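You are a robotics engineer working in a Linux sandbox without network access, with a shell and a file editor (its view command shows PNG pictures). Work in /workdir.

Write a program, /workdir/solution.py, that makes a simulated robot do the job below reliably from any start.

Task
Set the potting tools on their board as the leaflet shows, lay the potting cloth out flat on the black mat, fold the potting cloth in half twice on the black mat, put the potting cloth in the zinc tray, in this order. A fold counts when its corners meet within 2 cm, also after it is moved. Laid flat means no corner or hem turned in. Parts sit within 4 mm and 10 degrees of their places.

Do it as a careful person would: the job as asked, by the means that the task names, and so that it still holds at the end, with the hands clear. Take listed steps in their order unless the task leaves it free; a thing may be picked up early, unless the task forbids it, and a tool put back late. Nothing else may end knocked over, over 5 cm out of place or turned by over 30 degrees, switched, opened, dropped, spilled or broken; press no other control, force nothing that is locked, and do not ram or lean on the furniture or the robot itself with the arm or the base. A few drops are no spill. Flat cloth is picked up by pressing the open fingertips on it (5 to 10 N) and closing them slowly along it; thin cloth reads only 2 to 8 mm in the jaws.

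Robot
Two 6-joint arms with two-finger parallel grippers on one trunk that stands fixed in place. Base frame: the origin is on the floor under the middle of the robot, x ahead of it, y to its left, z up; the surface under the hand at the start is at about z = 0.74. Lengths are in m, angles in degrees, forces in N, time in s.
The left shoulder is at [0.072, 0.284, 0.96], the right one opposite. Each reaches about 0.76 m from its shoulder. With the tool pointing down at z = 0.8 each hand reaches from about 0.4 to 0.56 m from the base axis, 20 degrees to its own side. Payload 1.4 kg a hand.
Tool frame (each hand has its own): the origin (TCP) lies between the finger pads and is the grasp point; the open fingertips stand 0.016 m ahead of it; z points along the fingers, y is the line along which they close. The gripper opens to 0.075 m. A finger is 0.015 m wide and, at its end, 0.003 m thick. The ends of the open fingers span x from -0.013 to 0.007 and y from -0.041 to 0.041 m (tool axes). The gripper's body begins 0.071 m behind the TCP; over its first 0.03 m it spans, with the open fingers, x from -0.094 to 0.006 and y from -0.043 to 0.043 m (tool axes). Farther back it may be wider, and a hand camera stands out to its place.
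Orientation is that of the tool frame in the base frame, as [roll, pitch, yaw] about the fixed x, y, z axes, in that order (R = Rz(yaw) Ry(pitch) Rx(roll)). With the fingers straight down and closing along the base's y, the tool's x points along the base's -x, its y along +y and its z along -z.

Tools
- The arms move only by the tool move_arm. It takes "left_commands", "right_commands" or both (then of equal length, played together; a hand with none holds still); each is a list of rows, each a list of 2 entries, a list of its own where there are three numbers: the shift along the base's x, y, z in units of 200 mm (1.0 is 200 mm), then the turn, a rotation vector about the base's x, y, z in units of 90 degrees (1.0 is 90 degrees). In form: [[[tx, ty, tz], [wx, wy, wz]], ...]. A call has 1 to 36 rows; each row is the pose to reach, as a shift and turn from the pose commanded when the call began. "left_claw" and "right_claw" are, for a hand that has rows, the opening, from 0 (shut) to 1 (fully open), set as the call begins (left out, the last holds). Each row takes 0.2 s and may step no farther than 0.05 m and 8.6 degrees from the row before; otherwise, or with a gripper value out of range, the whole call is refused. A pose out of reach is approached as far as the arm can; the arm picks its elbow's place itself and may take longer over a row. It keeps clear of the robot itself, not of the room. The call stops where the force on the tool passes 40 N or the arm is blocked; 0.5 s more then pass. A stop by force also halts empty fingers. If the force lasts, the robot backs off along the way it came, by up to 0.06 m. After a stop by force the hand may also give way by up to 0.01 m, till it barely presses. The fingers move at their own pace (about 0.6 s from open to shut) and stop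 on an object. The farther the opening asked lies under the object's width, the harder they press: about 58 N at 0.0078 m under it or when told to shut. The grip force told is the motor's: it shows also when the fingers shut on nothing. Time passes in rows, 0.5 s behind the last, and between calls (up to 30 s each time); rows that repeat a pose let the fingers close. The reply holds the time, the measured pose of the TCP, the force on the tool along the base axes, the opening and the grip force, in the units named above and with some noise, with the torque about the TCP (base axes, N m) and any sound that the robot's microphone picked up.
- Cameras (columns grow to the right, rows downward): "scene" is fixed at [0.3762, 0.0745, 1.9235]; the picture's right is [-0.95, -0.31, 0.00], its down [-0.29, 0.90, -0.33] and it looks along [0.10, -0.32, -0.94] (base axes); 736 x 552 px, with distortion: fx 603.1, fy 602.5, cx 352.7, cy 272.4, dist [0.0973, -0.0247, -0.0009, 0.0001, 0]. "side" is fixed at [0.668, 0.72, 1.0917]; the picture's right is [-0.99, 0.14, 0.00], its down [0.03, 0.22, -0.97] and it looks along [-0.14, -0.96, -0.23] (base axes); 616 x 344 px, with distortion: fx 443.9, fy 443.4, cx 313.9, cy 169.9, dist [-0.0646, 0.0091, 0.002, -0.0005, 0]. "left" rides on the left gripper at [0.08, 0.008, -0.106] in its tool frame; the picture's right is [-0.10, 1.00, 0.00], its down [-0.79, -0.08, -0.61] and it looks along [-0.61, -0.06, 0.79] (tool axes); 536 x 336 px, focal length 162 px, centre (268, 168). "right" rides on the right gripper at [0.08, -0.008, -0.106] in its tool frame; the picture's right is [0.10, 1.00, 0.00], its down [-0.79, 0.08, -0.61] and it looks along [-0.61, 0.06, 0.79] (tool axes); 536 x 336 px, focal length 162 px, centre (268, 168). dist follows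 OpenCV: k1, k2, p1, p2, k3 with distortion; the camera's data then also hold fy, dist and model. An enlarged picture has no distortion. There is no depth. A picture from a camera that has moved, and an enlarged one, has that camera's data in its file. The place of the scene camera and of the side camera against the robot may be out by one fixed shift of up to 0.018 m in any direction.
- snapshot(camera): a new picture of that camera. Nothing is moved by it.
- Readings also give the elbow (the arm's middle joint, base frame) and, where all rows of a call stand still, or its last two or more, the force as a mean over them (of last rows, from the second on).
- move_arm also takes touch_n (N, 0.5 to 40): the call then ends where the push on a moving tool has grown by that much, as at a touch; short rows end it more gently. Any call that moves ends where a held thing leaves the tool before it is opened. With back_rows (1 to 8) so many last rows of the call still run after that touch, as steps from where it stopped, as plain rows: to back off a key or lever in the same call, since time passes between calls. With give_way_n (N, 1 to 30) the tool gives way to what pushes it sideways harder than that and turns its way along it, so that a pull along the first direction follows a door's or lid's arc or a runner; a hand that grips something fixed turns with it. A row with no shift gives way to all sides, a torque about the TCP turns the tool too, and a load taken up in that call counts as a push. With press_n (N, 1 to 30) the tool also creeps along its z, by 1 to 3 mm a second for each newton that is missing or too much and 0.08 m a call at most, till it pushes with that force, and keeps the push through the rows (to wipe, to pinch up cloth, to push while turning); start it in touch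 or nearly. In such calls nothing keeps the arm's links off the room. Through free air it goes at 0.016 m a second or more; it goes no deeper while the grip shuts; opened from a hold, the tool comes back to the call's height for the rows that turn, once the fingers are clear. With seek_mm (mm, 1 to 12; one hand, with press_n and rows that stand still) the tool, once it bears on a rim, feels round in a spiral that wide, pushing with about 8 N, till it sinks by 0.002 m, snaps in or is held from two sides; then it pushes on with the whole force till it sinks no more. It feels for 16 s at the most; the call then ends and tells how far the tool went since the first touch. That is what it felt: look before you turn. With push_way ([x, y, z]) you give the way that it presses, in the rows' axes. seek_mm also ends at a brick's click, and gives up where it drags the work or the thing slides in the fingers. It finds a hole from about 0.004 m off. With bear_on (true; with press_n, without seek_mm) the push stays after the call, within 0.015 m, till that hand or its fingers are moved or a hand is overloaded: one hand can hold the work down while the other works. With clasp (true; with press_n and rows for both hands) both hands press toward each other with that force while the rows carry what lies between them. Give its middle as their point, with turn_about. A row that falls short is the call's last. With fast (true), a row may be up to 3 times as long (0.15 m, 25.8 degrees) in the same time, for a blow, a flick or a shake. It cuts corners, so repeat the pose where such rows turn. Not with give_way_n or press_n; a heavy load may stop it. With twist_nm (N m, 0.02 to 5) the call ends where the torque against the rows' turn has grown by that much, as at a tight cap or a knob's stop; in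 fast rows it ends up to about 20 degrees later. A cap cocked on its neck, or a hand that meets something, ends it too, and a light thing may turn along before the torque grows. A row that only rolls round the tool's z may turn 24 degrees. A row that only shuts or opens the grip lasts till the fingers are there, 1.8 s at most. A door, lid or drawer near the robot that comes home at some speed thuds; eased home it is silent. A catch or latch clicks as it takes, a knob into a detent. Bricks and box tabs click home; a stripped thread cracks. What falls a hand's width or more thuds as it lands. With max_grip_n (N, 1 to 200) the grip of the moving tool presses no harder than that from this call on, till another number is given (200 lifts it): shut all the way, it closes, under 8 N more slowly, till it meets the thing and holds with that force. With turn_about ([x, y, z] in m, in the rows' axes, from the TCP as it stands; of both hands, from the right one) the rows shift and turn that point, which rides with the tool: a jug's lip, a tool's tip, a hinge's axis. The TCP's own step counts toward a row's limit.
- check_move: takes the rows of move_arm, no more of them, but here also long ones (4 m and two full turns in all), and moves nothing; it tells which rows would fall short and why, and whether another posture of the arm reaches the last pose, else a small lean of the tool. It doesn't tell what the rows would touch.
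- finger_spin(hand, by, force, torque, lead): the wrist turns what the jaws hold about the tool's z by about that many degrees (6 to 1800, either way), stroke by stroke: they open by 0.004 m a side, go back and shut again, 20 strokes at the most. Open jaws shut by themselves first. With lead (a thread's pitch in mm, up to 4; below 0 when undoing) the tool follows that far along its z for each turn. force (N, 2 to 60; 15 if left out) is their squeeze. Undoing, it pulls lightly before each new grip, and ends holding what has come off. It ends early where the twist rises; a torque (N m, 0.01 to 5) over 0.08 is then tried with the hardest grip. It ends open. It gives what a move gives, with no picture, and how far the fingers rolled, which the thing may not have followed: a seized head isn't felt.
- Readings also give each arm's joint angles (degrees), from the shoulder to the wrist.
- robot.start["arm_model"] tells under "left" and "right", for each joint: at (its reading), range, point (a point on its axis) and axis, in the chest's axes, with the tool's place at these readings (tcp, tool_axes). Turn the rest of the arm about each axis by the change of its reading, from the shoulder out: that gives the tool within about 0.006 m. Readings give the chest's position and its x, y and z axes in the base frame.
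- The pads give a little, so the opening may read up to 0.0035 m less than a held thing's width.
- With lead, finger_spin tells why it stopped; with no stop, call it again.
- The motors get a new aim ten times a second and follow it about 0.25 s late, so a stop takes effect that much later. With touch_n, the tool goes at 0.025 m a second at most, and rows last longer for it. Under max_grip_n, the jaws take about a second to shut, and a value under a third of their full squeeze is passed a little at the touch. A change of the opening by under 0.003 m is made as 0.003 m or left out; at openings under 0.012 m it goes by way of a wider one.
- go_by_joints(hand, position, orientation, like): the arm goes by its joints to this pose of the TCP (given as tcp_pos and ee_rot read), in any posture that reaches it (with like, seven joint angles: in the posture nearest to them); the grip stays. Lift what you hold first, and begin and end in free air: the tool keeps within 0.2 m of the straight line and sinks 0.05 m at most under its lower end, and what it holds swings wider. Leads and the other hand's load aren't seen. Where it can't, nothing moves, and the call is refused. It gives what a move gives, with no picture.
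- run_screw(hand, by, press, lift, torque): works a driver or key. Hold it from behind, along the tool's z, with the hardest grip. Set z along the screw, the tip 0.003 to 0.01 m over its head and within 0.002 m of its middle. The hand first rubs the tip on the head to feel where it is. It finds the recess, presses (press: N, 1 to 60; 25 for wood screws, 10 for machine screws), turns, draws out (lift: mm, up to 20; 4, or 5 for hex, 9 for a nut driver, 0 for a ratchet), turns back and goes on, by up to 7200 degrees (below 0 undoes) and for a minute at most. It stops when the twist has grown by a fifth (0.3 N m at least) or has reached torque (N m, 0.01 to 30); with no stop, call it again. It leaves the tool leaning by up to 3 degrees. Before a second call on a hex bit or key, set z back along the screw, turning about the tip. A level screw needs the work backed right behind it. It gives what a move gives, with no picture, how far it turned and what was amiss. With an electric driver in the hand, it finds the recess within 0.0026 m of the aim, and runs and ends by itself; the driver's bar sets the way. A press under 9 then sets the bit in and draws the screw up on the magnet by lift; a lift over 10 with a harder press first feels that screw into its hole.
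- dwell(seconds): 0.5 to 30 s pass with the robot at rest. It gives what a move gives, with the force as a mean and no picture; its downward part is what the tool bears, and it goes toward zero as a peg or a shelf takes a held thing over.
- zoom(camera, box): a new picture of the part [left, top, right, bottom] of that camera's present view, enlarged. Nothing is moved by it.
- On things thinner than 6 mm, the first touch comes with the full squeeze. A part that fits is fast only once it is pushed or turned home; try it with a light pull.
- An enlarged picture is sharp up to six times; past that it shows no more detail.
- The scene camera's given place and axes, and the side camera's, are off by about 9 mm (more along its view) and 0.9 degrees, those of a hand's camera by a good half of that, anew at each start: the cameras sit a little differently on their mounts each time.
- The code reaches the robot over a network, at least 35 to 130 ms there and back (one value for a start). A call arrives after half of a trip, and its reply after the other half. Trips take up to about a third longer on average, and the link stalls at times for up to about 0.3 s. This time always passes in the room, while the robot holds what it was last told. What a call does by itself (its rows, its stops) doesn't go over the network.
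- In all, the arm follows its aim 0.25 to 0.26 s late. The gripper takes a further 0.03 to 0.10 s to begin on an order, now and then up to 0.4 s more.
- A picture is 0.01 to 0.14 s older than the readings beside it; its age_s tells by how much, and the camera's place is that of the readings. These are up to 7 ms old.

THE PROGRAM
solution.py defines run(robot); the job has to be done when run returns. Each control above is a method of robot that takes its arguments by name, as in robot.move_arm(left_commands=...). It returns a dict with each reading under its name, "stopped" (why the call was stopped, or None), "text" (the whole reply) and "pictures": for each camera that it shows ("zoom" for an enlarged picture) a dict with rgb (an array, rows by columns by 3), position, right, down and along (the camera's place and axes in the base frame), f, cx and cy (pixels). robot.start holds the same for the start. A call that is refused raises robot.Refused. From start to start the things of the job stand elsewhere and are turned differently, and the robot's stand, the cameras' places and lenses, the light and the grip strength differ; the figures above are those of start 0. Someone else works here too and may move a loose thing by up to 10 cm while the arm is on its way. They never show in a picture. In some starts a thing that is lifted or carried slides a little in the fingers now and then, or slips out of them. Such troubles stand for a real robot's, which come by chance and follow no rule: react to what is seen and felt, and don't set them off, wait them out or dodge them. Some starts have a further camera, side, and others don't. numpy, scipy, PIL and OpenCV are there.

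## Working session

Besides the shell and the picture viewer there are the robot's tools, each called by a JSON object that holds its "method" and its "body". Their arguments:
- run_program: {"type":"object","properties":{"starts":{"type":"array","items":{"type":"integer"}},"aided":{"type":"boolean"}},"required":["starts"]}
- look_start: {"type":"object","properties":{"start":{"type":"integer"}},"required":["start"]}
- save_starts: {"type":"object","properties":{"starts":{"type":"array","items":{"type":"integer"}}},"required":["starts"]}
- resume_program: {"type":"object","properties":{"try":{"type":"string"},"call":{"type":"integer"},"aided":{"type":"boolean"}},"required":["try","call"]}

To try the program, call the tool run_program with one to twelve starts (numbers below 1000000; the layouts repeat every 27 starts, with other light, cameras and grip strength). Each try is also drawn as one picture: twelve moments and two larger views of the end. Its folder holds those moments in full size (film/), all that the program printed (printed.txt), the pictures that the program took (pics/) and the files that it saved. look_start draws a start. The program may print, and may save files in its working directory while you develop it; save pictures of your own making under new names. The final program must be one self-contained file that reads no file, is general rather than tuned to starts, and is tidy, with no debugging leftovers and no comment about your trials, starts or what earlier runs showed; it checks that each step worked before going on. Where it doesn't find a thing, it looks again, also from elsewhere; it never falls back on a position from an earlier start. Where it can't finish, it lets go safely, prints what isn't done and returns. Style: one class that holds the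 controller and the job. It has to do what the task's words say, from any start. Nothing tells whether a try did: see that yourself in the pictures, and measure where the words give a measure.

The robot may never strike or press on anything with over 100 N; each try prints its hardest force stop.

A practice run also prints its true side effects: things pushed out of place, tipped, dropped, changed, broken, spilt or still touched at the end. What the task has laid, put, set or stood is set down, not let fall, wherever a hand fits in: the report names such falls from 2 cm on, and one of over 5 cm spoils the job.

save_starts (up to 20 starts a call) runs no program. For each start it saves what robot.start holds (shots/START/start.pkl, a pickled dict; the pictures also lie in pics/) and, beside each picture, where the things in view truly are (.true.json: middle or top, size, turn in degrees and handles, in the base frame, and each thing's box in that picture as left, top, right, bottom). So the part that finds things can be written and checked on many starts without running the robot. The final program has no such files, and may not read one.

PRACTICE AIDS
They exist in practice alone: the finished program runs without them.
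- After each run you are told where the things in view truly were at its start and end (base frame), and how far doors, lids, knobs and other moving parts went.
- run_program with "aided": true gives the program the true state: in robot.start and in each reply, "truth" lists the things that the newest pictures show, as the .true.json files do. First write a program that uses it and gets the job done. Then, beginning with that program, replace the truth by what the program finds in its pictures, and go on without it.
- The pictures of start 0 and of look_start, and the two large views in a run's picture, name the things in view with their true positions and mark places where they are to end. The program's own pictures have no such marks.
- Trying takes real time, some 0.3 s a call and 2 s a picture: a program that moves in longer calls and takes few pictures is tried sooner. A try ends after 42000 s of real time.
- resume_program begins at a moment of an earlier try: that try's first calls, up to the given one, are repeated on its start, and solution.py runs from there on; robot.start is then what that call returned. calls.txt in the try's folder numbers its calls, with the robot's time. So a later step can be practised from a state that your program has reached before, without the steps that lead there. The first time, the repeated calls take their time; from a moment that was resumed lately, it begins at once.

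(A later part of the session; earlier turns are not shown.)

```bash
cd /workdir && cat vl.py; cat sm.py; cat vv.py | head -30; cat src/e_cloth_vision.py
```

```text
# montage of new-format v_ files: vv.py cols size files...
exec(open('dev.py').read())
import sys,pickle
from PIL import Image
def vload(f):
    d=pickle.load(open(f,'rb'));rgb=cv2.imdecode(d['rgb'],1);n=rgb.shape[0]
    unk=np.unpackbits(d['unk'])[:n*n].reshape(n,n)>0
    V=cloth_view(d['origin'],d['tones'].astype(np.float32),unk,d['origin']+n*PLAN_STEP/2)
    if V is None: V=NS(origin=d['origin'],share=0)
    V.rgb=rgb;V.d=d;V.tones=d['tones'].astype(np.float32);V.off=d['mat'][:2,3]-np.array(d['tmat']['top'][:2]) if d['tmat'] else np.zeros(2)
    V.C=np.array(d['truth']['own_corners']) if d['truth'] else None
    return V
def job(ck):
    d=pickle.load(open(ck,'rb'));j=PottingJob.__new__(PottingJob);vars(j).update(d);j.reading={}
    for h in HANDS:
        T=tool_pose(h,PARKED);j.reading.update({h+'_tcp_pos':T[:3,3].tolist(),h+'_ee_rot':Rotation.from_matrix(T[:3,:3]).as_euler('xyz',degrees=True).tolist(),h+'_finger_gap':.06})
    return j
def log(*a): print(*a)
import sys,re,glob
for d in sys.argv[1:]:
    o=[];run=[]
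    def flush():
        if run: o.append('S%d[%s>%s]'%(len(run),run[0],run[-1]));run.clear()
    for l in open(d+'/dev.txt'):
        if l.startswith('SMOOTH'):
            m=re.match(r'SMOOTH (\d+)_smooth share (\S+) flaw (\d+) astray (\d+) (\[.*?\]) (\[.*?\]) (\[.*?\]) (\[.*?\])',l);v=[max(map(abs,eval(m[k]))) for k in (5,6,7)]+[.7*max(eval(m[8]))]
            run.append('%s%s'%('mnsd'[v.index(max(v))],m[3]))
        elif l.startswith('ROUND'):
            flush();m=re.match(r'ROUND (\d+)_round share (\S+) (.*?) open',l);o.append('R%d:%s'%(int(m[1]),m[2].lstrip('0')))
        elif l.startswith('CHECKPOINT'): flush();o.append('<%s %s>'%(l.split()[1],l.split()[-1].split('.')[0]))
    flush();print(d[-9:],' '.join(o))
# montage of new-format v_ files: vv.py cols size files...
exec(open('dev.py').read())
import sys,pickle
from PIL import Image
def vload(f):
    d=pickle.load(open(f,'rb'));rgb=cv2.imdecode(d['rgb'],1);n=rgb.shape[0]
    unk=np.unpackbits(d['unk'])[:n*n].reshape(n,n)>0
    V=cloth_view(d['origin'],d['tones'].astype(np.float32),unk,d['origin']+n*PLAN_STEP/2)
    if V is None: V=NS(origin=d['origin'],share=0)
    V.rgb=rgb;V.d=d;V.tones=d['tones'].astype(np.float32);V.off=d['mat'][:2,3]-np.array(d['tmat']['top'][:2]) if d['tmat'] else np.zeros(2)
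    V.C=np.array(d['truth']['own_corners']) if d['truth'] else None
    return V
if __name__=='__main__':
    cols,size=int(sys.argv[1]),int(sys.argv[2]);fs=sys.argv[3:];W=Image.new('RGB',(cols*size,-(-len(fs)//cols)*size))
    for i,f in enumerate(fs):
        V=vload(f);im=np.clip(V.rgb*(200/np.percentile(V.rgb,98)),0,255).astype(np.uint8)[::-1];k=size/im.shape[0];im=cv2.resize(im,(size,size),interpolation=cv2.INTER_AREA if k<1 else cv2.INTER_CUBIC)
        if V.C is not None:
            for n,p in enumerate(V.C):
                q=(p[:2]+V.off-V.origin)/PLAN_STEP*k;q=(int(q[0]),int(size-q[1]));cv2.circle(im,q,2,[(255,0,0),(0,255,0),(0,160,255),(255,0,255)][n],-1)
        for p in V.d.get('marks',[]):
            q=(p[:2]-V.origin)/PLAN_STEP*k;cv2.circle(im,(int(q[0]),int(size-q[1])),6,(255,255,255),1)
        cv2.putText(im,f.split('/')[-2][4:]+' '+f.split('/')[-1][2:-4],(4,14),0,.45,(255,255,0));W.paste(Image.fromarray(im),(i%cols*size,i//cols*size))
    W.save('tmp/m.png')


# ---------------------------------------------------------------- seeing the cloth

CLOTH_SIDE = 0.376
STRIPE_PERIOD, STRIPE_WIDTH = 0.0463, 0.003
STRIPE_INSETS = np.arange(-0.006, 0.0101, 0.002)
PLAN_STEP, SPOT_STEP = 0.001, 0.006
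PINCH_GAP, FOLD_GAP, STROKE_GAP, HEM_INSET = 0.045, 0.05, 0.02, 0.014
OPEN_INSET, RIDGE_INSET, RIDGE_GAP = 0.022, 0.082, 0.036
FLAT_FLAW = 0.007
# What a pinch is worth at so much from a corner. It leaves a lasting crease, which curls a corner that is too near.
CORNER_WORTH = ((0.03, 0.044, 0.052, 0.072, 0.085, 0.11), (-2.0, 0.0, 0.9, 1.0, 0.3, 0.0))
HALF_SIDE, RIDGE, EASY_REACH = CLOTH_SIDE / 2, 0.024, 0.52
TOW_HEIGHT, TOW_GAP, PINCH_FORCE, WIDE_GAP, LEAFLET_FOOT = 0.035, 0.03, 7, 0.06, (0.252, 0.11)
# How the fingertips land outspread cloth: how far from their last place and how high they are, how far each hand pulls outward, and
# how far the fingers are tilted ahead. Only when the cloth is taut does the hem in front of the hands come to lie forward.
LANDING = ((-0.09, 0.12, 0.02, 0.45), (-0.01, 0.07, 0.02, 0.45), (0.014, 0.05, 0.02, 0.45), (0.012, 0.03, 0.02, 0.45),
           (0.0, 0.005, 0.02, 0.45), (0.0, 0.005, 0.0, 0.45))
# How the fingertips lay down cloth that hangs from a crease: how far from their last place and how high they are, how far the fingers
# are tilted toward the trailing cloth, and how the crease slants. Four layers fan out as they hang; a long, slanted drag gathers them.
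FIRST_FOLD = ((0.24, 0.202, 0, 0), (0.22, 0.182, 0, 0), (0.14, 0.152, 0, 0), (0.105, 0.131, 0, 0), (0.065, 0.096, 0, 0),
              (0.02, 0.037, 0.8, 0), (0.0, 0.0095, 0.8, 0))
SECOND_FOLD = ((0.325, 0.208, 0.95, 0.24), (0.32, 0.188, 0.95, 0.24), (0.12, 0.141, 0.95, 0.24), (0.07, 0.094, 0.95, 0.17),
               (0.02, 0.035, 0.73, 0), (0.0, 0.01, 0.73, 0))


def across(v):
    """The level vector a quarter turn to the left."""
    v = np.asarray(v, float)
    return np.stack([-v[..., 1], v[..., 0]], -1)


def map_value(ground, layer, points):
    i = np.clip(np.round((np.asarray(points)[..., :2] - ground.origin) / 0.01).astype(int), 0, len(layer) - 1)
    return layer[i[..., 0], i[..., 1]]


def plan_points(middle, half):
    ticks = np.arange(-half, half, PLAN_STEP)
    return np.stack(np.meshgrid(middle[0] + ticks, middle[1] + ticks), -1)


def plan_sample(view, layer, points):
    return sample(layer, (np.asarray(points)[..., :2] - view.origin) / PLAN_STEP)


def cloth_view(origin, tones, unknown, near=None):
    """The cloth in a plan of colour tones: its mask, its outline (anticlockwise, every 2 mm) and its stripes."""
    smooth = cv2.GaussianBlur(tones, (0, 0), 1.0)
    warm = (smooth[..., 0] - smooth[..., 1] > 0.17) & (smooth[..., 0] > 0.035) & (smooth[..., 0] < 0.6) & (smooth[..., 2] > 3.45) & ~unknown
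    warm = cv2.morphologyEx(warm.astype(np.uint8), cv2.MORPH_OPEN, np.ones((5, 5), np.uint8))
    contours = cv2.findContours(cv2.morphologyEx(warm, cv2.MORPH_CLOSE, np.ones((3, 3), np.uint8)), cv2.RETR_EXTERNAL,
                                cv2.CHAIN_APPROX_NONE)[0]
    contours = [c for c in contours if cv2.contourArea(c) > 0.002 / PLAN_STEP ** 2]
    if not contours:
        return None
    contour = max(contours, key=lambda c: cv2.contourArea(c) if near is None
                  else cv2.pointPolygonTest(c, ((near - origin) / PLAN_STEP).tolist(), True))
    mask = cv2.fillPoly(np.zeros_like(warm), [contour], 1).astype(np.float32)
    line = ndimage.gaussian_filter1d(contour[:, 0].astype(float), 1.5, axis=0, mode="wrap")
    line = line if cv2.contourArea(contour, True) > 0 else line[::-1]
    run = np.r_[0, np.cumsum(np.linalg.norm(np.diff(line, axis=0, append=line[:1]), axis=1))]
    outline = np.stack([np.interp(np.arange(0, run[-1], 2.0), run[:-1], c, period=run[-1]) for c in line.T], 1)
    view = NS(origin=np.asarray(origin), mask=mask, red=smooth[..., 0].copy(), bright=smooth[..., 2].copy(),
              outline=origin + outline * PLAN_STEP, share=float(mask.sum()) * (PLAN_STEP / CLOTH_SIDE) ** 2,
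              middle=origin + np.argwhere(mask).mean(0)[::-1] * PLAN_STEP,
              depth=cv2.distanceTransform(mask.astype(np.uint8), cv2.DIST_L2, 5) * PLAN_STEP,
              unknown=cv2.dilate(unknown.astype(np.float32), np.ones((9, 9), np.uint8)))
    view.corners = outline_corners(view)
    return view


def stripe_match(view, grid, along, inward, phases):
    """How well the stripes in grids (n x along x inward) fit those by a hem, with the cross stripes at the best of these phases."""
    def stripes(ticks, firsts):
        return np.exp(-0.5 * (((ticks - firsts[:, None] + STRIPE_PERIOD / 2) % STRIPE_PERIOD - STRIPE_PERIOD / 2) / STRIPE_WIDTH) ** 2)

    models = (stripes(along, phases)[:, None, :, None] + stripes(inward, STRIPE_INSETS)[:, None]).reshape(-1, len(along) * len(inward)).T
    grid = grid.reshape(-1, len(models), 2)
    inside, red = plan_sample(view, view.depth, grid) > 0.002, np.minimum(plan_sample(view, view.red, grid), 0.25)
    count = inside.sum(1, keepdims=True) + 1e-9
    red = (red - (red * inside).sum(1, keepdims=True) / count) * inside
    spread = inside @ models ** 2 - (inside @ models) ** 2 / count
    scores = red @ models / np.sqrt((red ** 2).sum(1, keepdims=True) * np.maximum(spread, 0) + 1e-9)
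    return scores.max(1) * (inside.mean(1) > 0.6)


def outline_corners(view):
    """The points of the outline that stick out, each rated as a corner of the cloth's own (0 to 1)."""
    P = view.outline
    ahead, behind = (np.roll(P, -s * 15, 0) - np.roll(P, -s * 2, 0) for s in (1, -1))
    opening = np.arctan2((across(ahead) * behind).sum(1), (ahead * behind).sum(1)) % (2 * math.pi)
    chord = np.linalg.norm(np.roll(P, -10, 0) - np.roll(P, 10, 0), axis=1) + (opening > 2.5)
    corners, ticks = [], np.arange(0.003, 0.059, 0.002)
    for i in np.flatnonzero((chord == ndimage.minimum_filter1d(chord, 17, mode="wrap")) & (opening < 2.4)):
        lines, bend = [], 0.0
        for s in (1, -1):
            arc = P[(i + s * np.arange(3, 20)) % len(P)]
            _, spread, axes = np.linalg.svd(arc - arc.mean(0))
            lines.append((arc.mean(0), axes[0] * np.sign(axes[0] @ (arc[-1] - arc[0]))))
            bend = max(bend, spread[1] / math.sqrt(len(arc)))
        (a, u), (b, v) = lines
        angle = math.atan2(across(u) @ v, u @ v) % (2 * math.pi)
        tip = a + u * (across(v) @ (b - a)) / (across(v) @ u) if 0.5 < angle < 2.5 else P[i]
        blunt = float(np.linalg.norm(P - tip, axis=1).min())
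        tip = tip if blunt < 0.008 else P[i]
        stripes = stripe_match(view, tip + ticks[:, None, None] * u + ticks[:, None] * v, ticks, ticks, STRIPE_INSETS)[0]
        own = (np.clip((stripes - 0.35) / 0.35, 0, 1) * np.clip(1.5 - abs(angle - math.pi / 2) / 0.4, 0, 1)
               * np.clip(1.6 - blunt / 0.006, 0, 1) * np.clip(1.6 - bend / 0.002, 0.2, 1))
        if not plan_sample(view, view.unknown, P[None, i:i + 1])[0, 0]:
            pointed = np.clip((0.108 - norm(P[i - 30] - P[(i + 30) % len(P)])) / 0.024, 0, 1)
            corners.append(NS(tip=tip, own=float(own), pointed=float(pointed)))
    return corners


def edge_spots(view):
    """Places for a pinch, every 6 mm along the outline: how much the edge there looks like a hem, and how near a corner may be."""
    P = view.outline
    smooth = ndimage.uniform_filter1d(P, 15, axis=0, mode="wrap")[::3]
    chords = (np.roll(P, -13, 0) - np.roll(P, 13, 0))[::3]
    along = chords / np.linalg.norm(chords, axis=1, keepdims=True)
    ticks, phases, match = np.arange(-0.03, 0.031, 0.002), np.arange(0, STRIPE_PERIOD, 0.002), 0.0
    for depths in (np.arange(0.003, 0.036, 0.002), np.arange(0.003, 0.059, 0.002)):
        grid = smooth[:, None, None] + ticks[:, None, None] * along[:, None, None] + depths[:, None] * across(along)[:, None, None]
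        match = match + stripe_match(view, grid, ticks, depths, phases) / 2
    hem = np.clip((match - 0.5) / 0.25, 0, 1) * np.clip((np.linalg.norm(chords, axis=1) - 0.046) / 0.004, 0, 1)
    points = smooth + across(along) * (HEM_INSET + 0.008 * (1.2 - hem))[:, None]
    footing = plan_sample(view, view.depth, points[:, None] + np.array([-0.5, 0.5])[:, None] * PINCH_GAP * along[:, None]).min(1)
    seen = plan_sample(view, view.unknown, smooth[None])[0] == 0
    by_corners = np.array([max(c.own, 0.5 * c.pointed) * np.interp(np.linalg.norm(points - c.tip, axis=1), *CORNER_WORTH) for c in view.corners] + [0 * hem])
    worth = hem + by_corners.max(0) + by_corners.min(0) - 100 * np.maximum(0.009 - footing, 0) - 3 * ~seen
    return NS(edge=smooth, points=points, along=along, hem=hem * seen, worth=worth)


def hold_worth(spots):
    """For each two spots, what it is worth to hold both. Most if they lie on opposite hems, and a third hem runs close by between them."""
    first, count, span = np.arange(len(spots.hem))[:, None], len(spots.hem), spots.points - spots.points[:, None]
    length, steps, flaws = np.linalg.norm(span, axis=2) + 1e-9, (first.T - first) % count, np.cumsum(np.tile(1 - spots.hem, 2))
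    facing = spots.hem[:, None] * np.interp((across(spots.along)[:, None] * span).sum(2) / length, [-0.2, 0.0, 0.7, 0.93, 0.985], [0, 0.3, 0.4, 0.7, 1])
    run = SPOT_STEP * steps
    close_by = np.interp(SPOT_STEP * (flaws[first + steps] - flaws[first]), [0.1, 0.3], [1, 0]) * np.interp(run - length, [0.12, 0.26], [1, 0])
    full_width = np.interp(length, [0.28, 0.3, 0.325, 0.37, 0.41], [-0.25, 0.1, 1, 1, 0])
    return (1.5 * facing * facing.T * full_width * (1 + np.maximum(close_by, close_by.T))
            + np.interp(length, [0.1, 0.11, 0.17, 0.3, 0.38, 0.43], [-50, -0.3, 0.3, 0.75, 0.75, -0.5]))


def hem_corners(view):
    """Where the lines along the four sides of a roughly oblong outline meet, anticlockwise."""
    P = view.outline
    corners = cv2.boxPoints(cv2.minAreaRect((P * 1000).astype(np.float32))) / 1000.0
    corners = corners[np.argsort([heading(c - view.middle) for c in corners])]
    for scale in (0.02, 0.012, 0.007, 0.004, 0.003):
        lines = []
        for a, b in zip(corners, np.roll(corners, -1, 0)):
            u = unit(b - a)
            along, inward = (P - a) @ u, (P - a) @ across(u)
            weight = (np.abs(along - norm(b - a) / 2) < norm(b - a) / 2 - 0.008) / (1 + (inward / scale) ** 2) + 1e-9
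            slope, offset = np.polyfit(along, inward, 1, w=weight)
            lines.append((a + offset * across(u), u + slope * across(u)))
        corners = np.array([a + u * (across(v) @ (b - a)) / (across(v) @ u) for (a, u), (b, v) in zip(lines[-1:] + lines, lines)])
    return corners


def squareness(view, yaw=0.0):
    """The corners of an outspread cloth and their ranks round from a heading, how much is missing at each, and how much sides and diagonals are short."""
    corners = hem_corners(view)
    for corner in view.corners:
        k = np.linalg.norm(corners - corner.tip, axis=1).argmin()
        if corner.own > 0.5 and norm(corners[k] - corner.tip) < 0.02:
            corners[k] = corner.tip
    sides = np.roll(corners, -1, 0) - corners
    tree = cKDTree(view.outline)
    marks = corners[:, None] + np.linspace(0.1, 0.9, 25)[:, None] * sides[:, None]
    notches = (tree.query(marks)[0] * (plan_sample(view, view.mask, marks) < 0.5)).max(1)
    missing, nearest = tree.query(corners)
    missing = np.maximum(missing - 0.022 * (plan_sample(view, view.unknown, view.outline[None, nearest])[0] > 0), 0)
    found = NS(corners=corners, middle=corners.mean(0), missing=missing, notches=notches,
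               short=CLOTH_SIDE - np.linalg.norm(sides, axis=1),
               slack=CLOTH_SIDE * math.sqrt(2) - np.linalg.norm(np.roll(corners, 2, 0) - corners, axis=1))
    found.ranks = np.argsort(np.argsort([wrap(heading(c - found.middle) - yaw) for c in corners]))
    found.flaw = max(found.missing.max(), notches.max(), np.abs(found.short).max(), 0.7 * found.slack.max(), 0.25 * (0.995 - view.share))
    pleated = found.short.reshape(2, 2).max(0).min() < 0.036 and found.flaw < 0.17 and max(*missing, *notches) < 0.045
    found.outspread = view.share > 0.58 and (pleated or (view.share > 0.8 and found.flaw < 0.09))
    return found


def rolled_side(view, state, trailing):
    """The side of an outspread cloth that is pleated or rolled under and whether its hem shows, or None. It is seldom the side that trailed."""
    spots, hems, plain = edge_spots(view), np.zeros(4), np.zeros(4)
    for k, (a, b) in enumerate(zip(state.corners, np.roll(state.corners, -1, 0))):
        hems[k] = spots.hem[cKDTree(spots.edge).query(a + np.outer(np.linspace(0.1, 0.9, 25), b - a))[1]].mean()
        plain[k] = hems[k] + sum(c.own for c in view.corners if min(norm(c.tip - a), norm(c.tip - b)) < 0.02) / 4 - across(unit(b - a)) @ trailing / 2
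    k = int(state.short.argmax())
    k = min((k - 1) % 4, (k + 1) % 4, key=lambda side: plain[side])
    return (k, hems[k] > 0.7) if state.short.max() > (0.027 if hems[k] > 0.7 else 0.014) else None


def inset_point(view, point, inward, inset):
    """The place this far inside the cloth's edge, on the line through a point near that edge."""
    line = point + np.outer(np.arange(-0.03, 0.03, 0.0005), inward)
    return line[(plan_sample(view, view.mask, line[None])[0] > 0.5).argmax()] + inset * inward


def oblong(view, closed):
    """The folded cloth's corners, anticlockwise from the edge that about faces a direction; its sides; and how far it is from a rectangle."""
    corners = hem_corners(view)
    corners = np.roll(corners, -int(np.argmax([across(unit(a - b)) @ closed for a, b in zip(corners, np.roll(corners, -1, 0))])), 0)
    sides = np.roll(corners, -1, 0) - corners
    marks = corners[:, None] + np.linspace(0.08, 0.92, 25)[:, None] * sides[:, None]
    skew = abs(norm(corners[0] - corners[2]) - norm(corners[1] - corners[3]))
    return NS(corners=corners, middle=corners.mean(0), sides=np.linalg.norm(sides, axis=1), facing=across(unit(sides[2] - sides[0])),
              ragged=cKDTree(view.outline).query(marks)[0].max(1), skew=skew)


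def towed(corners, point, by):
    """Where a flat thing with these corners goes when it is drawn at a point, and how far it turns."""
    swing, spread = 0.0, 0.28 * ((corners - corners.mean(0)) ** 2).sum(1).mean()
    for _ in range(5):
        arm = point - corners.mean(0)
        step = across(arm) @ by / 5 / (spread + arm @ arm)
        corners, point, swing = point + by / 5 + (corners - point) @ turn(step * UP)[:2, :2].T, point + by / 5, swing + step
    return corners, swing
```

```bash
cd /workdir && python vv.py 4 380 runs/087_start62/v_{007,008,010,011,012,014,016,020}_smooth.pkl; python sm.py runs/087_start*
```

```text
_start100 <items 935> R0:.19 R1:.37 R2:.72 S6[s50>d6] <flat 1237> <fold1 1285> <strip 1380> <fold2 1448>
_start106 
_start114 <items 783> R0:.19 R2:.31 R3:.48 S1[s147>s147] R5:.67 R7:.54 R8:.31 R9:.42 R10:.45 R11:.55 R12:.28 R13:.30 R14:.26 R15:.27 S2[s151>s147] R18:.64
7_start58 <items 1027> R0:.19 R2:.59 S14[s98>m19] R17:.99 R18:.81 S6[s78>m4] <flat 1765> <fold1 1812> R46:.52 R48:.41 R49:.63 S2[s48>d7]
7_start62 <items 803> R0:.19 R1:.43 R2:.55 R3:.48 S9[s64>m4] R13:1.00 S7[s130>m40] R21:.99 R22:.82 R23:.68 R24:.54
7_start81 
7_start94 <items 904> R0:.20 R1:.27 R2:.42 R4:.46 R5:.43 R6:.57 R7:.65 R8:.57 S5[s35>m14] R14:.99 R15:.71 S5[s81>m19] R21:1.00 R22:.79
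7_start98 <items 914> R0:.19 R1:.54 R2:.59 R3:.74 S5[s49>m20] R9:.98 R10:.83 S5[s84>s8] <flat 1518> <fold1 1563> <strip 1656> <fold2 1728>
```

View /workdir/tmp/m.png

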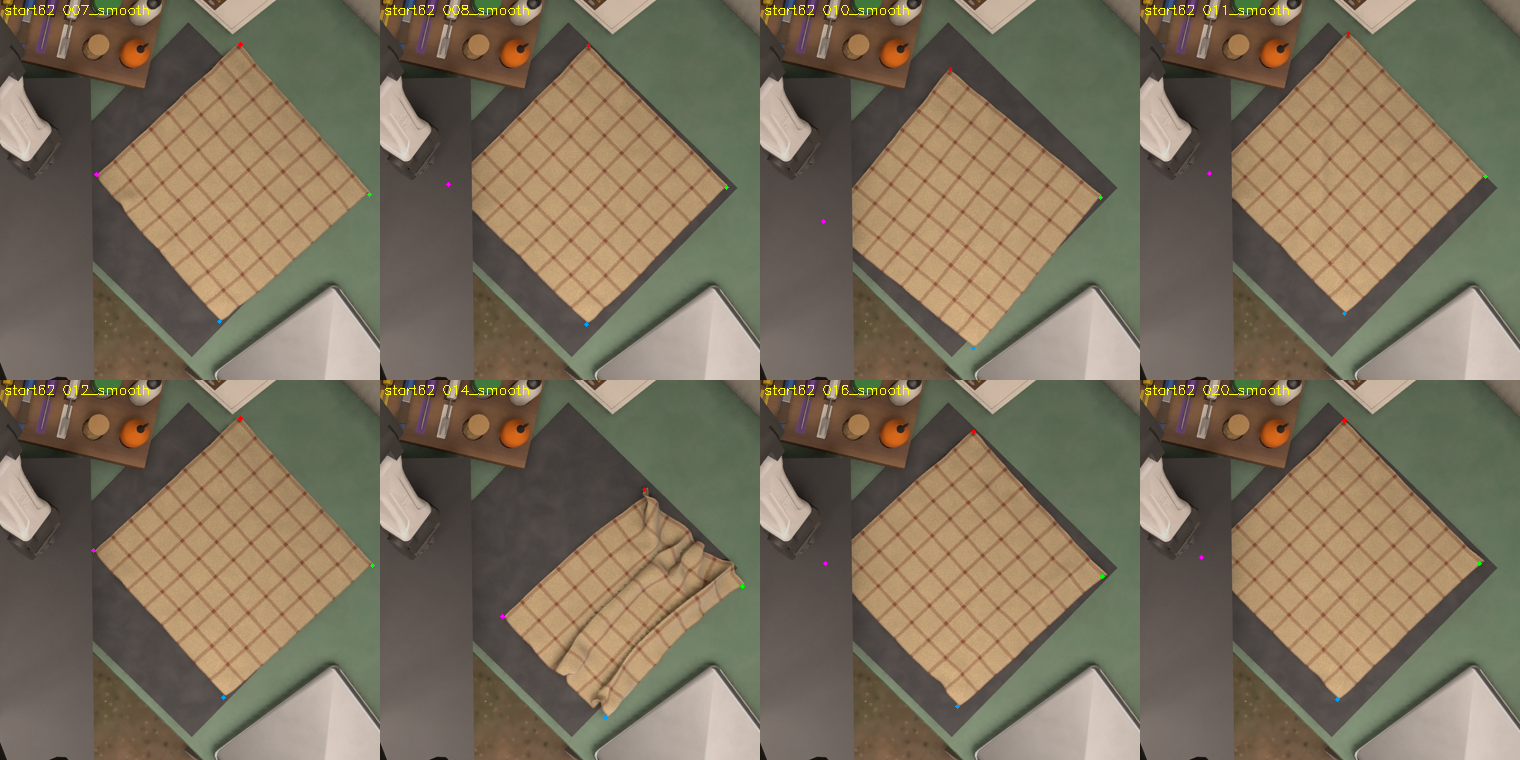

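```bash
cd /workdir && for s in 114; do echo "#### $s"; tac runs/087_start$s/dev.txt | sed '/^=====/q' | tac | grep -v "board share\|corner dist\|^  File\|^    \|^real" | grep -v "moved.*scene.*hem 1.0" | cut -c1-170 | sed 's/\[\[.*//'; done; python vv.py 5 304 $(ls runs/087_start114/v_*{round,smooth}.pkl | sort | head -20)
```

```text
#### 114
===== red spade True TRUE [ 0.6  1.3 -0.8] 0 tilt 3
   stay purple dibber 0.49 [ 0. -1. -0.] 0 err [-11   3   1] 1 tilt 0
   stay blue brush 0.59 [ 0.  0. -0.] -1 err [-10   2   1] 1 tilt 0
   stay white fork 0.55 [-0.  1.  0.] -1 err [-12   3   1] 1 tilt 0
   drag tray left [ 57. -56.  -0.] cost 1.2
   rim 0.0029 [-0.7  2.5 -1.3]
   haul left [0. 0. 8.] miss 2.5 [ 0.  -0.2 -0.6 -0.8  0.1  0.3] [-2.1, 2.3, -1.7]
   haul left [ 57. -56.  -0.] miss 2.7 [ 0.  -1.  -0.9 -0.9  0.7 -0.1] [-2.8, 3.5, -2.6]
   tray moved [ 52.5 -57.5]
ITEMS ['[ 0.5 -1.6 -0.8] 2 tilt 0', '[ 1.  -0.1 -0.8] 1 tilt 0', '[ 0.9 -1.  -0.8] 4 tilt 0', '[ 0.8  2.7 -0.3] 0 tilt 0', '[-0.7  1.1 -0.8] -1 tilt 0', '[-0.1  0.1 -0.8]
CHECKPOINT items call 560 clock 783.2
   tray moved [2.5 0. ]
   pair score -0.42 worth 0.5 0.5 hold 0.3 len 0.170 dir 30 cost 0.1 fetch [0, 143]
ROUND 000_round share 0.19 {'left': '0.0', 'right': '0.0'} open 0.19 tshort [291, 258, 206, 162] z [1, 1, 1, 28] t 783 n 562
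   stroke left [ -57. -132.    0.] 0 
   fetched 001_round
   moved left scene [ -2. -49.] hem 0.8 worth -0.6 cost 3.0
   moved left left [ -4. -43.] hem 0.0 worth -1.2 cost 1.2
   pinch left lean 0 0.0026 
   moved right scene [ 5. -5.] hem 0.4 worth 0.7 cost 0.4
   [short] 591 proached as far as the arm can: row 5 (row 5: the arm would meet the other arm; short by 0.017 m and 2.0 degrees) right joints allow a turn about the tool'
   lay way -84 cost 0.06 3.0 drag 0.07 len 0.36 [array([0.371, 0.046])]
   pair score 1.92 worth 0.5 1.0 hold 0.7 len 0.272 dir 97 cost 0.2 fetch [0, 0]
ROUND 002_round share 0.31 {'right': '0.9', 'left': '0.0'} open 0.33 tshort [258, 311, 48, 175] z [1, 12, 2, 1] t 859 n 605
   moved right scene [-1.  2.] hem 0.9 worth 1.0 cost 0.2
   pinch right lean 16 0.0026 
   moved left scene [ 1. -7.] hem 0.0 worth 0.5 cost 0.0
   pinch left lean 0 0.0024 
   stretch 0.238 -> 0.358 0.323 0.0024 0.0026
   flip 0.018 1
   [short] 635 left hand would fall short: row 4, 5, 6, 7, 8, 9, 10, 11, 12, 13, 14, 15, 16, 17 (row 4: joint 6 at its end (1 is at the shoulder); short by 
   impassable
   lay way 156 cost 0.38 15.8 drag 0.07 len 0.33 [array([0.335, 0.55 ]), array([0.211, 0.275])]
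   pair score 3.87 worth 2.0 1.5 hold 0.4 len 0.268 dir 51 cost 0.7 fetch [0, 0]
ROUND 003_round share 0.48 {'right': '1.0', 'left': '1.0'} open 0.47 tshort [182, 251, 113, 59] z [2, 1, 16, 1] t 934 n 644
   pinch right lean 12 0.0022 
   pinch left lean 0 0.0114 
   moved left scene [-8. 19.] hem 0.7 worth 1.1 cost 0.0
   pinch left lean 0 0.0033 
   stretch 0.237 -> 0.297 0.267 0.0033 0.0022
   flip 0.06 1
   lay way 146 cost 0.53 16.6 drag 0.07 len 0.36 [array([0.354, 0.54 ]), array([0.214, 0.333])]
SMOOTH 004_smooth share 0.682 flaw 147 astray 263 [4, 15, 1, 16] [7, 0, 4, 17] [39, 33, 147, 35] [64, 120] open 0.69 tshort [194, 60, 85, 120] z [-1, 1, 26, 2] t 1018
   stroke left [133. -20.   0.] 0 
   pair score 3.03 worth 2.0 1.5 hold 1.2 len 0.356 dir 48 cost 0.9 fetch [0, 151]
ROUND 005_round share 0.67 {'left': '1.0', 'right': '1.0'} open 0.68 tshort [190, 83, 132, 121] z [-1, 1, 25, 2] t 1040 n 703
   stroke left [ -58. -140.    0.] 0 
   fetched 006_round
   pinch right lean 12 0.0022 
   put down ['right']
   pair score 2.71 worth 2.0 0.5 hold 0.6 len 0.266 dir 38 cost 1.2 fetch [0, 0]
ROUND 007_round share 0.54 {'left': '1.0', 'right': '0.4'} open 0.55 tshort [191, 90, 146, 183] z [0, 2, 38, 2] t 1102 n 738
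   pinch left lean 0 0.0024 
   moved right scene [-4.  2.] hem 0.2 worth -0.0 cost 1.5
   pinch right lean 40 0.0018 
   [stop] 765 stopped in row 14 (right hand): the held thing left the tool; the comm
   stretch 0.243 -> 0.243 0.243 0.0024 0.0
   lay way -84 cost 0.06 4.2 drag 0.07 len 0.36 [array([0.371, 0.046])]
   pair score 2.21 worth 0.7 0.5 hold 1.0 len 0.319 dir 110 cost 0.0 fetch [0, 0]
ROUND 008_round share 0.31 {'left': '1.0', 'right': '0.6'} open 0.32 tshort [175, 76, 249, 210] z [5, 6, 1, 1] t 1180 n 780
   moved left scene [ 4. -0.] hem 0.8 worth 0.5 cost 0.0
   pinch left lean 4 0.0031 
   moved right scene [-8.  7.] hem 0.4 worth 0.4 cost 0.0
   pinch right lean 0 0.002 
   stretch 0.290 -> 0.380 0.346 0.0029 0.002
   flip -0.024 1
   lay way 6 cost 0.89 10.7 drag 0.0 len 0.32 [array([0.498, 0.504]), array([0.531, 0.18 ])]
   tray moved [-5.  5.]
   pair score 2.69 worth 1.5 1.0 hold 0.4 len 0.274 dir 93 cost 1.4 fetch [0, 0]
ROUND 009_round share 0.42 {'left': '1.0', 'right': '1.0'} open 0.43 tshort [152, 127, 151, 133] z [1, 1, -1, 1] t 1251 n 818
   pinch left lean 0 0.0024 
   pinch right lean 40 0.0022 
   stretch 0.245 -> 0.335 0.301 0.0024 0.0024
   flip -0.008 1
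   lay way -54 cost 0.61 11.8 drag 0.0 len 0.34 [array([0.627, 0.259]), array([0.4  , 0.095])]
   tray moved [ 5. -5.]
   pair score 2.92 worth 2.0 0.3 hold 0.4 len 0.213 dir 94 cost 1.1 fetch [0, 0]
ROUND 010_round share 0.45 {'left': '1.0', 'right': '0.0'} open 0.47 tshort [156, 194, 198, 107] z [1, 2, 2, 4] t 1318 n 854
   pinch left lean 4 0.0022 
   moved right scene [1. 1.] hem 0.0 worth 0.3 cost 1.4
   pinch right lean 36 0.002 
   stretch 0.201 -> 0.351 0.330 0.0022 0.002
   flip -0.061 -1
   lay way 156 cost 0.38 11.9 drag 0.07 len 0.33 [array([0.339, 0.556]), array([0.21 , 0.267])]
ROUND 011_round share 0.55 {'left': '1.0'} open 0.56 tshort [143, 197, 147, 100] z [1, 2, 1, -1] t 1390 n 892
   [stop] 902 stopped in row 3 (left hand): the held thing left the tool; the comman
   pinch left lean 0 0.0 
   pinch left lean 0 0.0026 
   lay way -84 cost 0.06 6.5 drag 0.07 len 0.36 [array([0.371, 0.046])]
   pair score 2.63 worth 1.5 0.5 hold 0.8 len 0.321 dir 95 cost 0.0 fetch [0, 0]
ROUND 012_round share 0.28 {'left': '1.0', 'right': '0.0'} open 0.30 tshort [243, 139, 192, 31] z [15, 1, -2, 17] t 1445 n 926
   pinch left lean 0 0.002 
   moved right scene [ 1. -1.] hem 0.0 worth 0.5 cost 0.0
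   moved right right [ -7. -10.] hem 0.0 worth 0.5 cost 0.1
   moved right right [-6. -2.] hem 0.0 worth 0.5 cost 0.0
   [short] 966 left hand would fall short: row 9, 10, 11, 12, 13, 14, 15, 16, 17, 18 (row 9: joint 6 at its end (1 is at the shoulder); short by 0.021 m and
   impassable
   [short] 967 left hand would fall short: row 9, 10, 11, 12, 13, 14, 15, 16, 17, 18 (row 9: joint 6 at its end (1 is at the shoulder); short by 0.019 m and
   impassable
   [short] 968 left hand would fall short: row 7, 8, 9, 10, 11, 12, 13, 14, 15, 16, 17 (row 7: joint 6 at its end (1 is at the shoulder); short by 0.019 m a
   impassable
   [short] 969 left hand would fall short: row 10, 11, 12, 13, 14, 15, 16, 17, 18 (row 10: joint 6 at its end (1 is at the shoulder); short by 0.022 m and 1
   impassable
   [short] 970 left hand would fall short: row 9, 10, 11, 12, 13, 14, 15, 16, 17, 18 (row 9: joint 6 at its end (1 is at the shoulder); short by 0.019 m and
   impassable
   [short] 971 left hand would fall short: row 7, 8, 9, 10, 11, 12, 13, 14, 15, 16, 17 (row 7: joint 6 at its end (1 is at the shoulder); short by 0.019 m a
   impassable
   [short] 972 left hand would fall short: row 13, 14, 15, 16, 17, 18, 19 (row 13: joint 6 at its end (1 is at the shoulder); short by 0.025 m and 136.0 deg
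   impassable
   [short] 973 left hand would fall short: row 10, 11, 12, 13, 14, 15, 16, 17, 18 (row 10: joint 6 at its end (1 is at the shoulder); short by 0.02 m and 11
   impassable
   [short] 974 left hand would fall short: row 9, 10, 11, 12, 13, 14, 15, 16, 17, 18 (row 9: joint 6 at its end (1 is at the shoulder); short by 0.017 m and
   impassable
   lay way -114 cost 0.08 11.7 drag 0.07 len 0.36 [array([0.284, 0.11 ])]
   pair score 2.01 worth 0.8 1.0 hold 0.6 len 0.255 dir 50 cost 1.4 fetch [0, 0]
ROUND 013_round share 0.30 {'right': '0.9', 'left': '0.6'} open 0.32 tshort [128, 39, 317, 303] z [12, 11, 1, 1] t 1516 n 982
   moved right scene [1. 0.] hem 0.9 worth 1.0 cost 1.5
   [stop] 996 stopped in row 3 (right hand): the held thing left the tool; the comma
   pinch right lean 0 0.0 
   moved right scene [  2. -16.] hem 0.3 worth 0.5 cost 0.9
   pinch right lean 4 0.0042 
   moved left scene [ 6. -6.] hem 0.9 worth 0.6 cost 0.0
   [stop] 1024 stopped in row 3 (left hand): the held thing left the tool; the comman
   pinch left lean 0 0.0 
   moved left scene [  3. -48.] hem 0.0 worth -2.4 cost 0.1
   moved left left [-20.  -5.] hem 0.8 worth 1.5 cost 0.2
   pinch left lean 4 0.004 
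   stretch 0.225 -> 0.285 0.250 0.0042 0.004
   flip -0.009 1
   lay way -74 cost 1.85 23.4 drag 0.0 len 0.37 [array([0.555, 0.107]), array([0.334, 0.045])]
   pair score 1.09 worth 0.7 0.5 hold 0.6 len 0.261 dir 38 cost 0.1 fetch [55, 0]
ROUND 014_round share 0.26 {'left': '0.3', 'right': '0.0'} open 0.28 tshort [206, 138, 273, 237] z [9, 27, 10, 1] t 1630 n 1052
   moved left scene [ 36. -39.] hem 0.4 worth 0.5 cost 51.8
   moved left left [ 35. -39.] hem 0.0 worth 0.5 cost 51.8
   moved right scene [-2. -1.] hem 0.0 worth 0.4 cost 0.0
   pinch right lean 0 0.0042 
   lay way -84 cost 0.35 8.8 drag 0.0 len 0.36 [array([0.371, 0.026])]
   pair score 2.60 worth 1.0 1.0 hold 0.3 len 0.185 dir 56 cost 0.1 fetch [0, 0]
ROUND 015_round share 0.27 {'right': '1.0', 'left': '0.6'} open 0.29 tshort [329, 253, 198, 153] z [20, 1, 2, 23] t 1687 n 1083
   pinch right lean 4 0.0026 
   moved left scene [-6. -5.] hem 0.0 worth -0.4 cost 0.6
   pinch left lean 20 0.0022 
   stretch 0.195 -> 0.375 0.345 0.0022 0.0024
   flip -0.029 1
   lay way -64 cost 0.60 16.6 drag 0.0 len 0.32 [array([0.631, 0.231]), array([0.337, 0.088])]
SMOOTH 016_smooth share 0.605 flaw 151 astray 226 [34, 6, 3, 1] [20, 1, 2, 12] [7, 151, 8, 127] [93, 96] open 0.61 tshort [3, 242, 41, 194] z [1, 2, 2, 1] t 1756
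   stroke left [-57. 122.   0.] 0 
SMOOTH 017_smooth share 0.635 flaw 147 astray 162 [17, 4, 3, 3] [7, 4, 0, 2] [12, 134, -2, 147] [104, 82] open 0.65 tshort [5, 273, 26, 190] z [1, 2, 1, 1] t 1777
   pair score 4.00 worth 2.0 1.1 hold 1.1 len 0.325 dir 54 cost 0.5 fetch [0, 0]
ROUND 018_round share 0.64 {'left': '1.0', 'right': '1.0'} open 0.65 tshort [5, 273, 26, 190] z [1, 2, 1, 1] t 1777 n 1135
CRASH INCH_FORCE, within):
TimeoutError

UNDONE None
END ['[ 0.5 -1.6 -0.8] 2 tilt 0', '[ 1.  -0.1 -0.8] 1 tilt 0', '[ 0.9 -1.  -0.8] 4 tilt 0', '[ 0.8  2.7 -0.3] 0 tilt 0', '[-0.7  1.1 -0.8] -1 tilt 0', '[-0.1  0.1 -0.8] -
```

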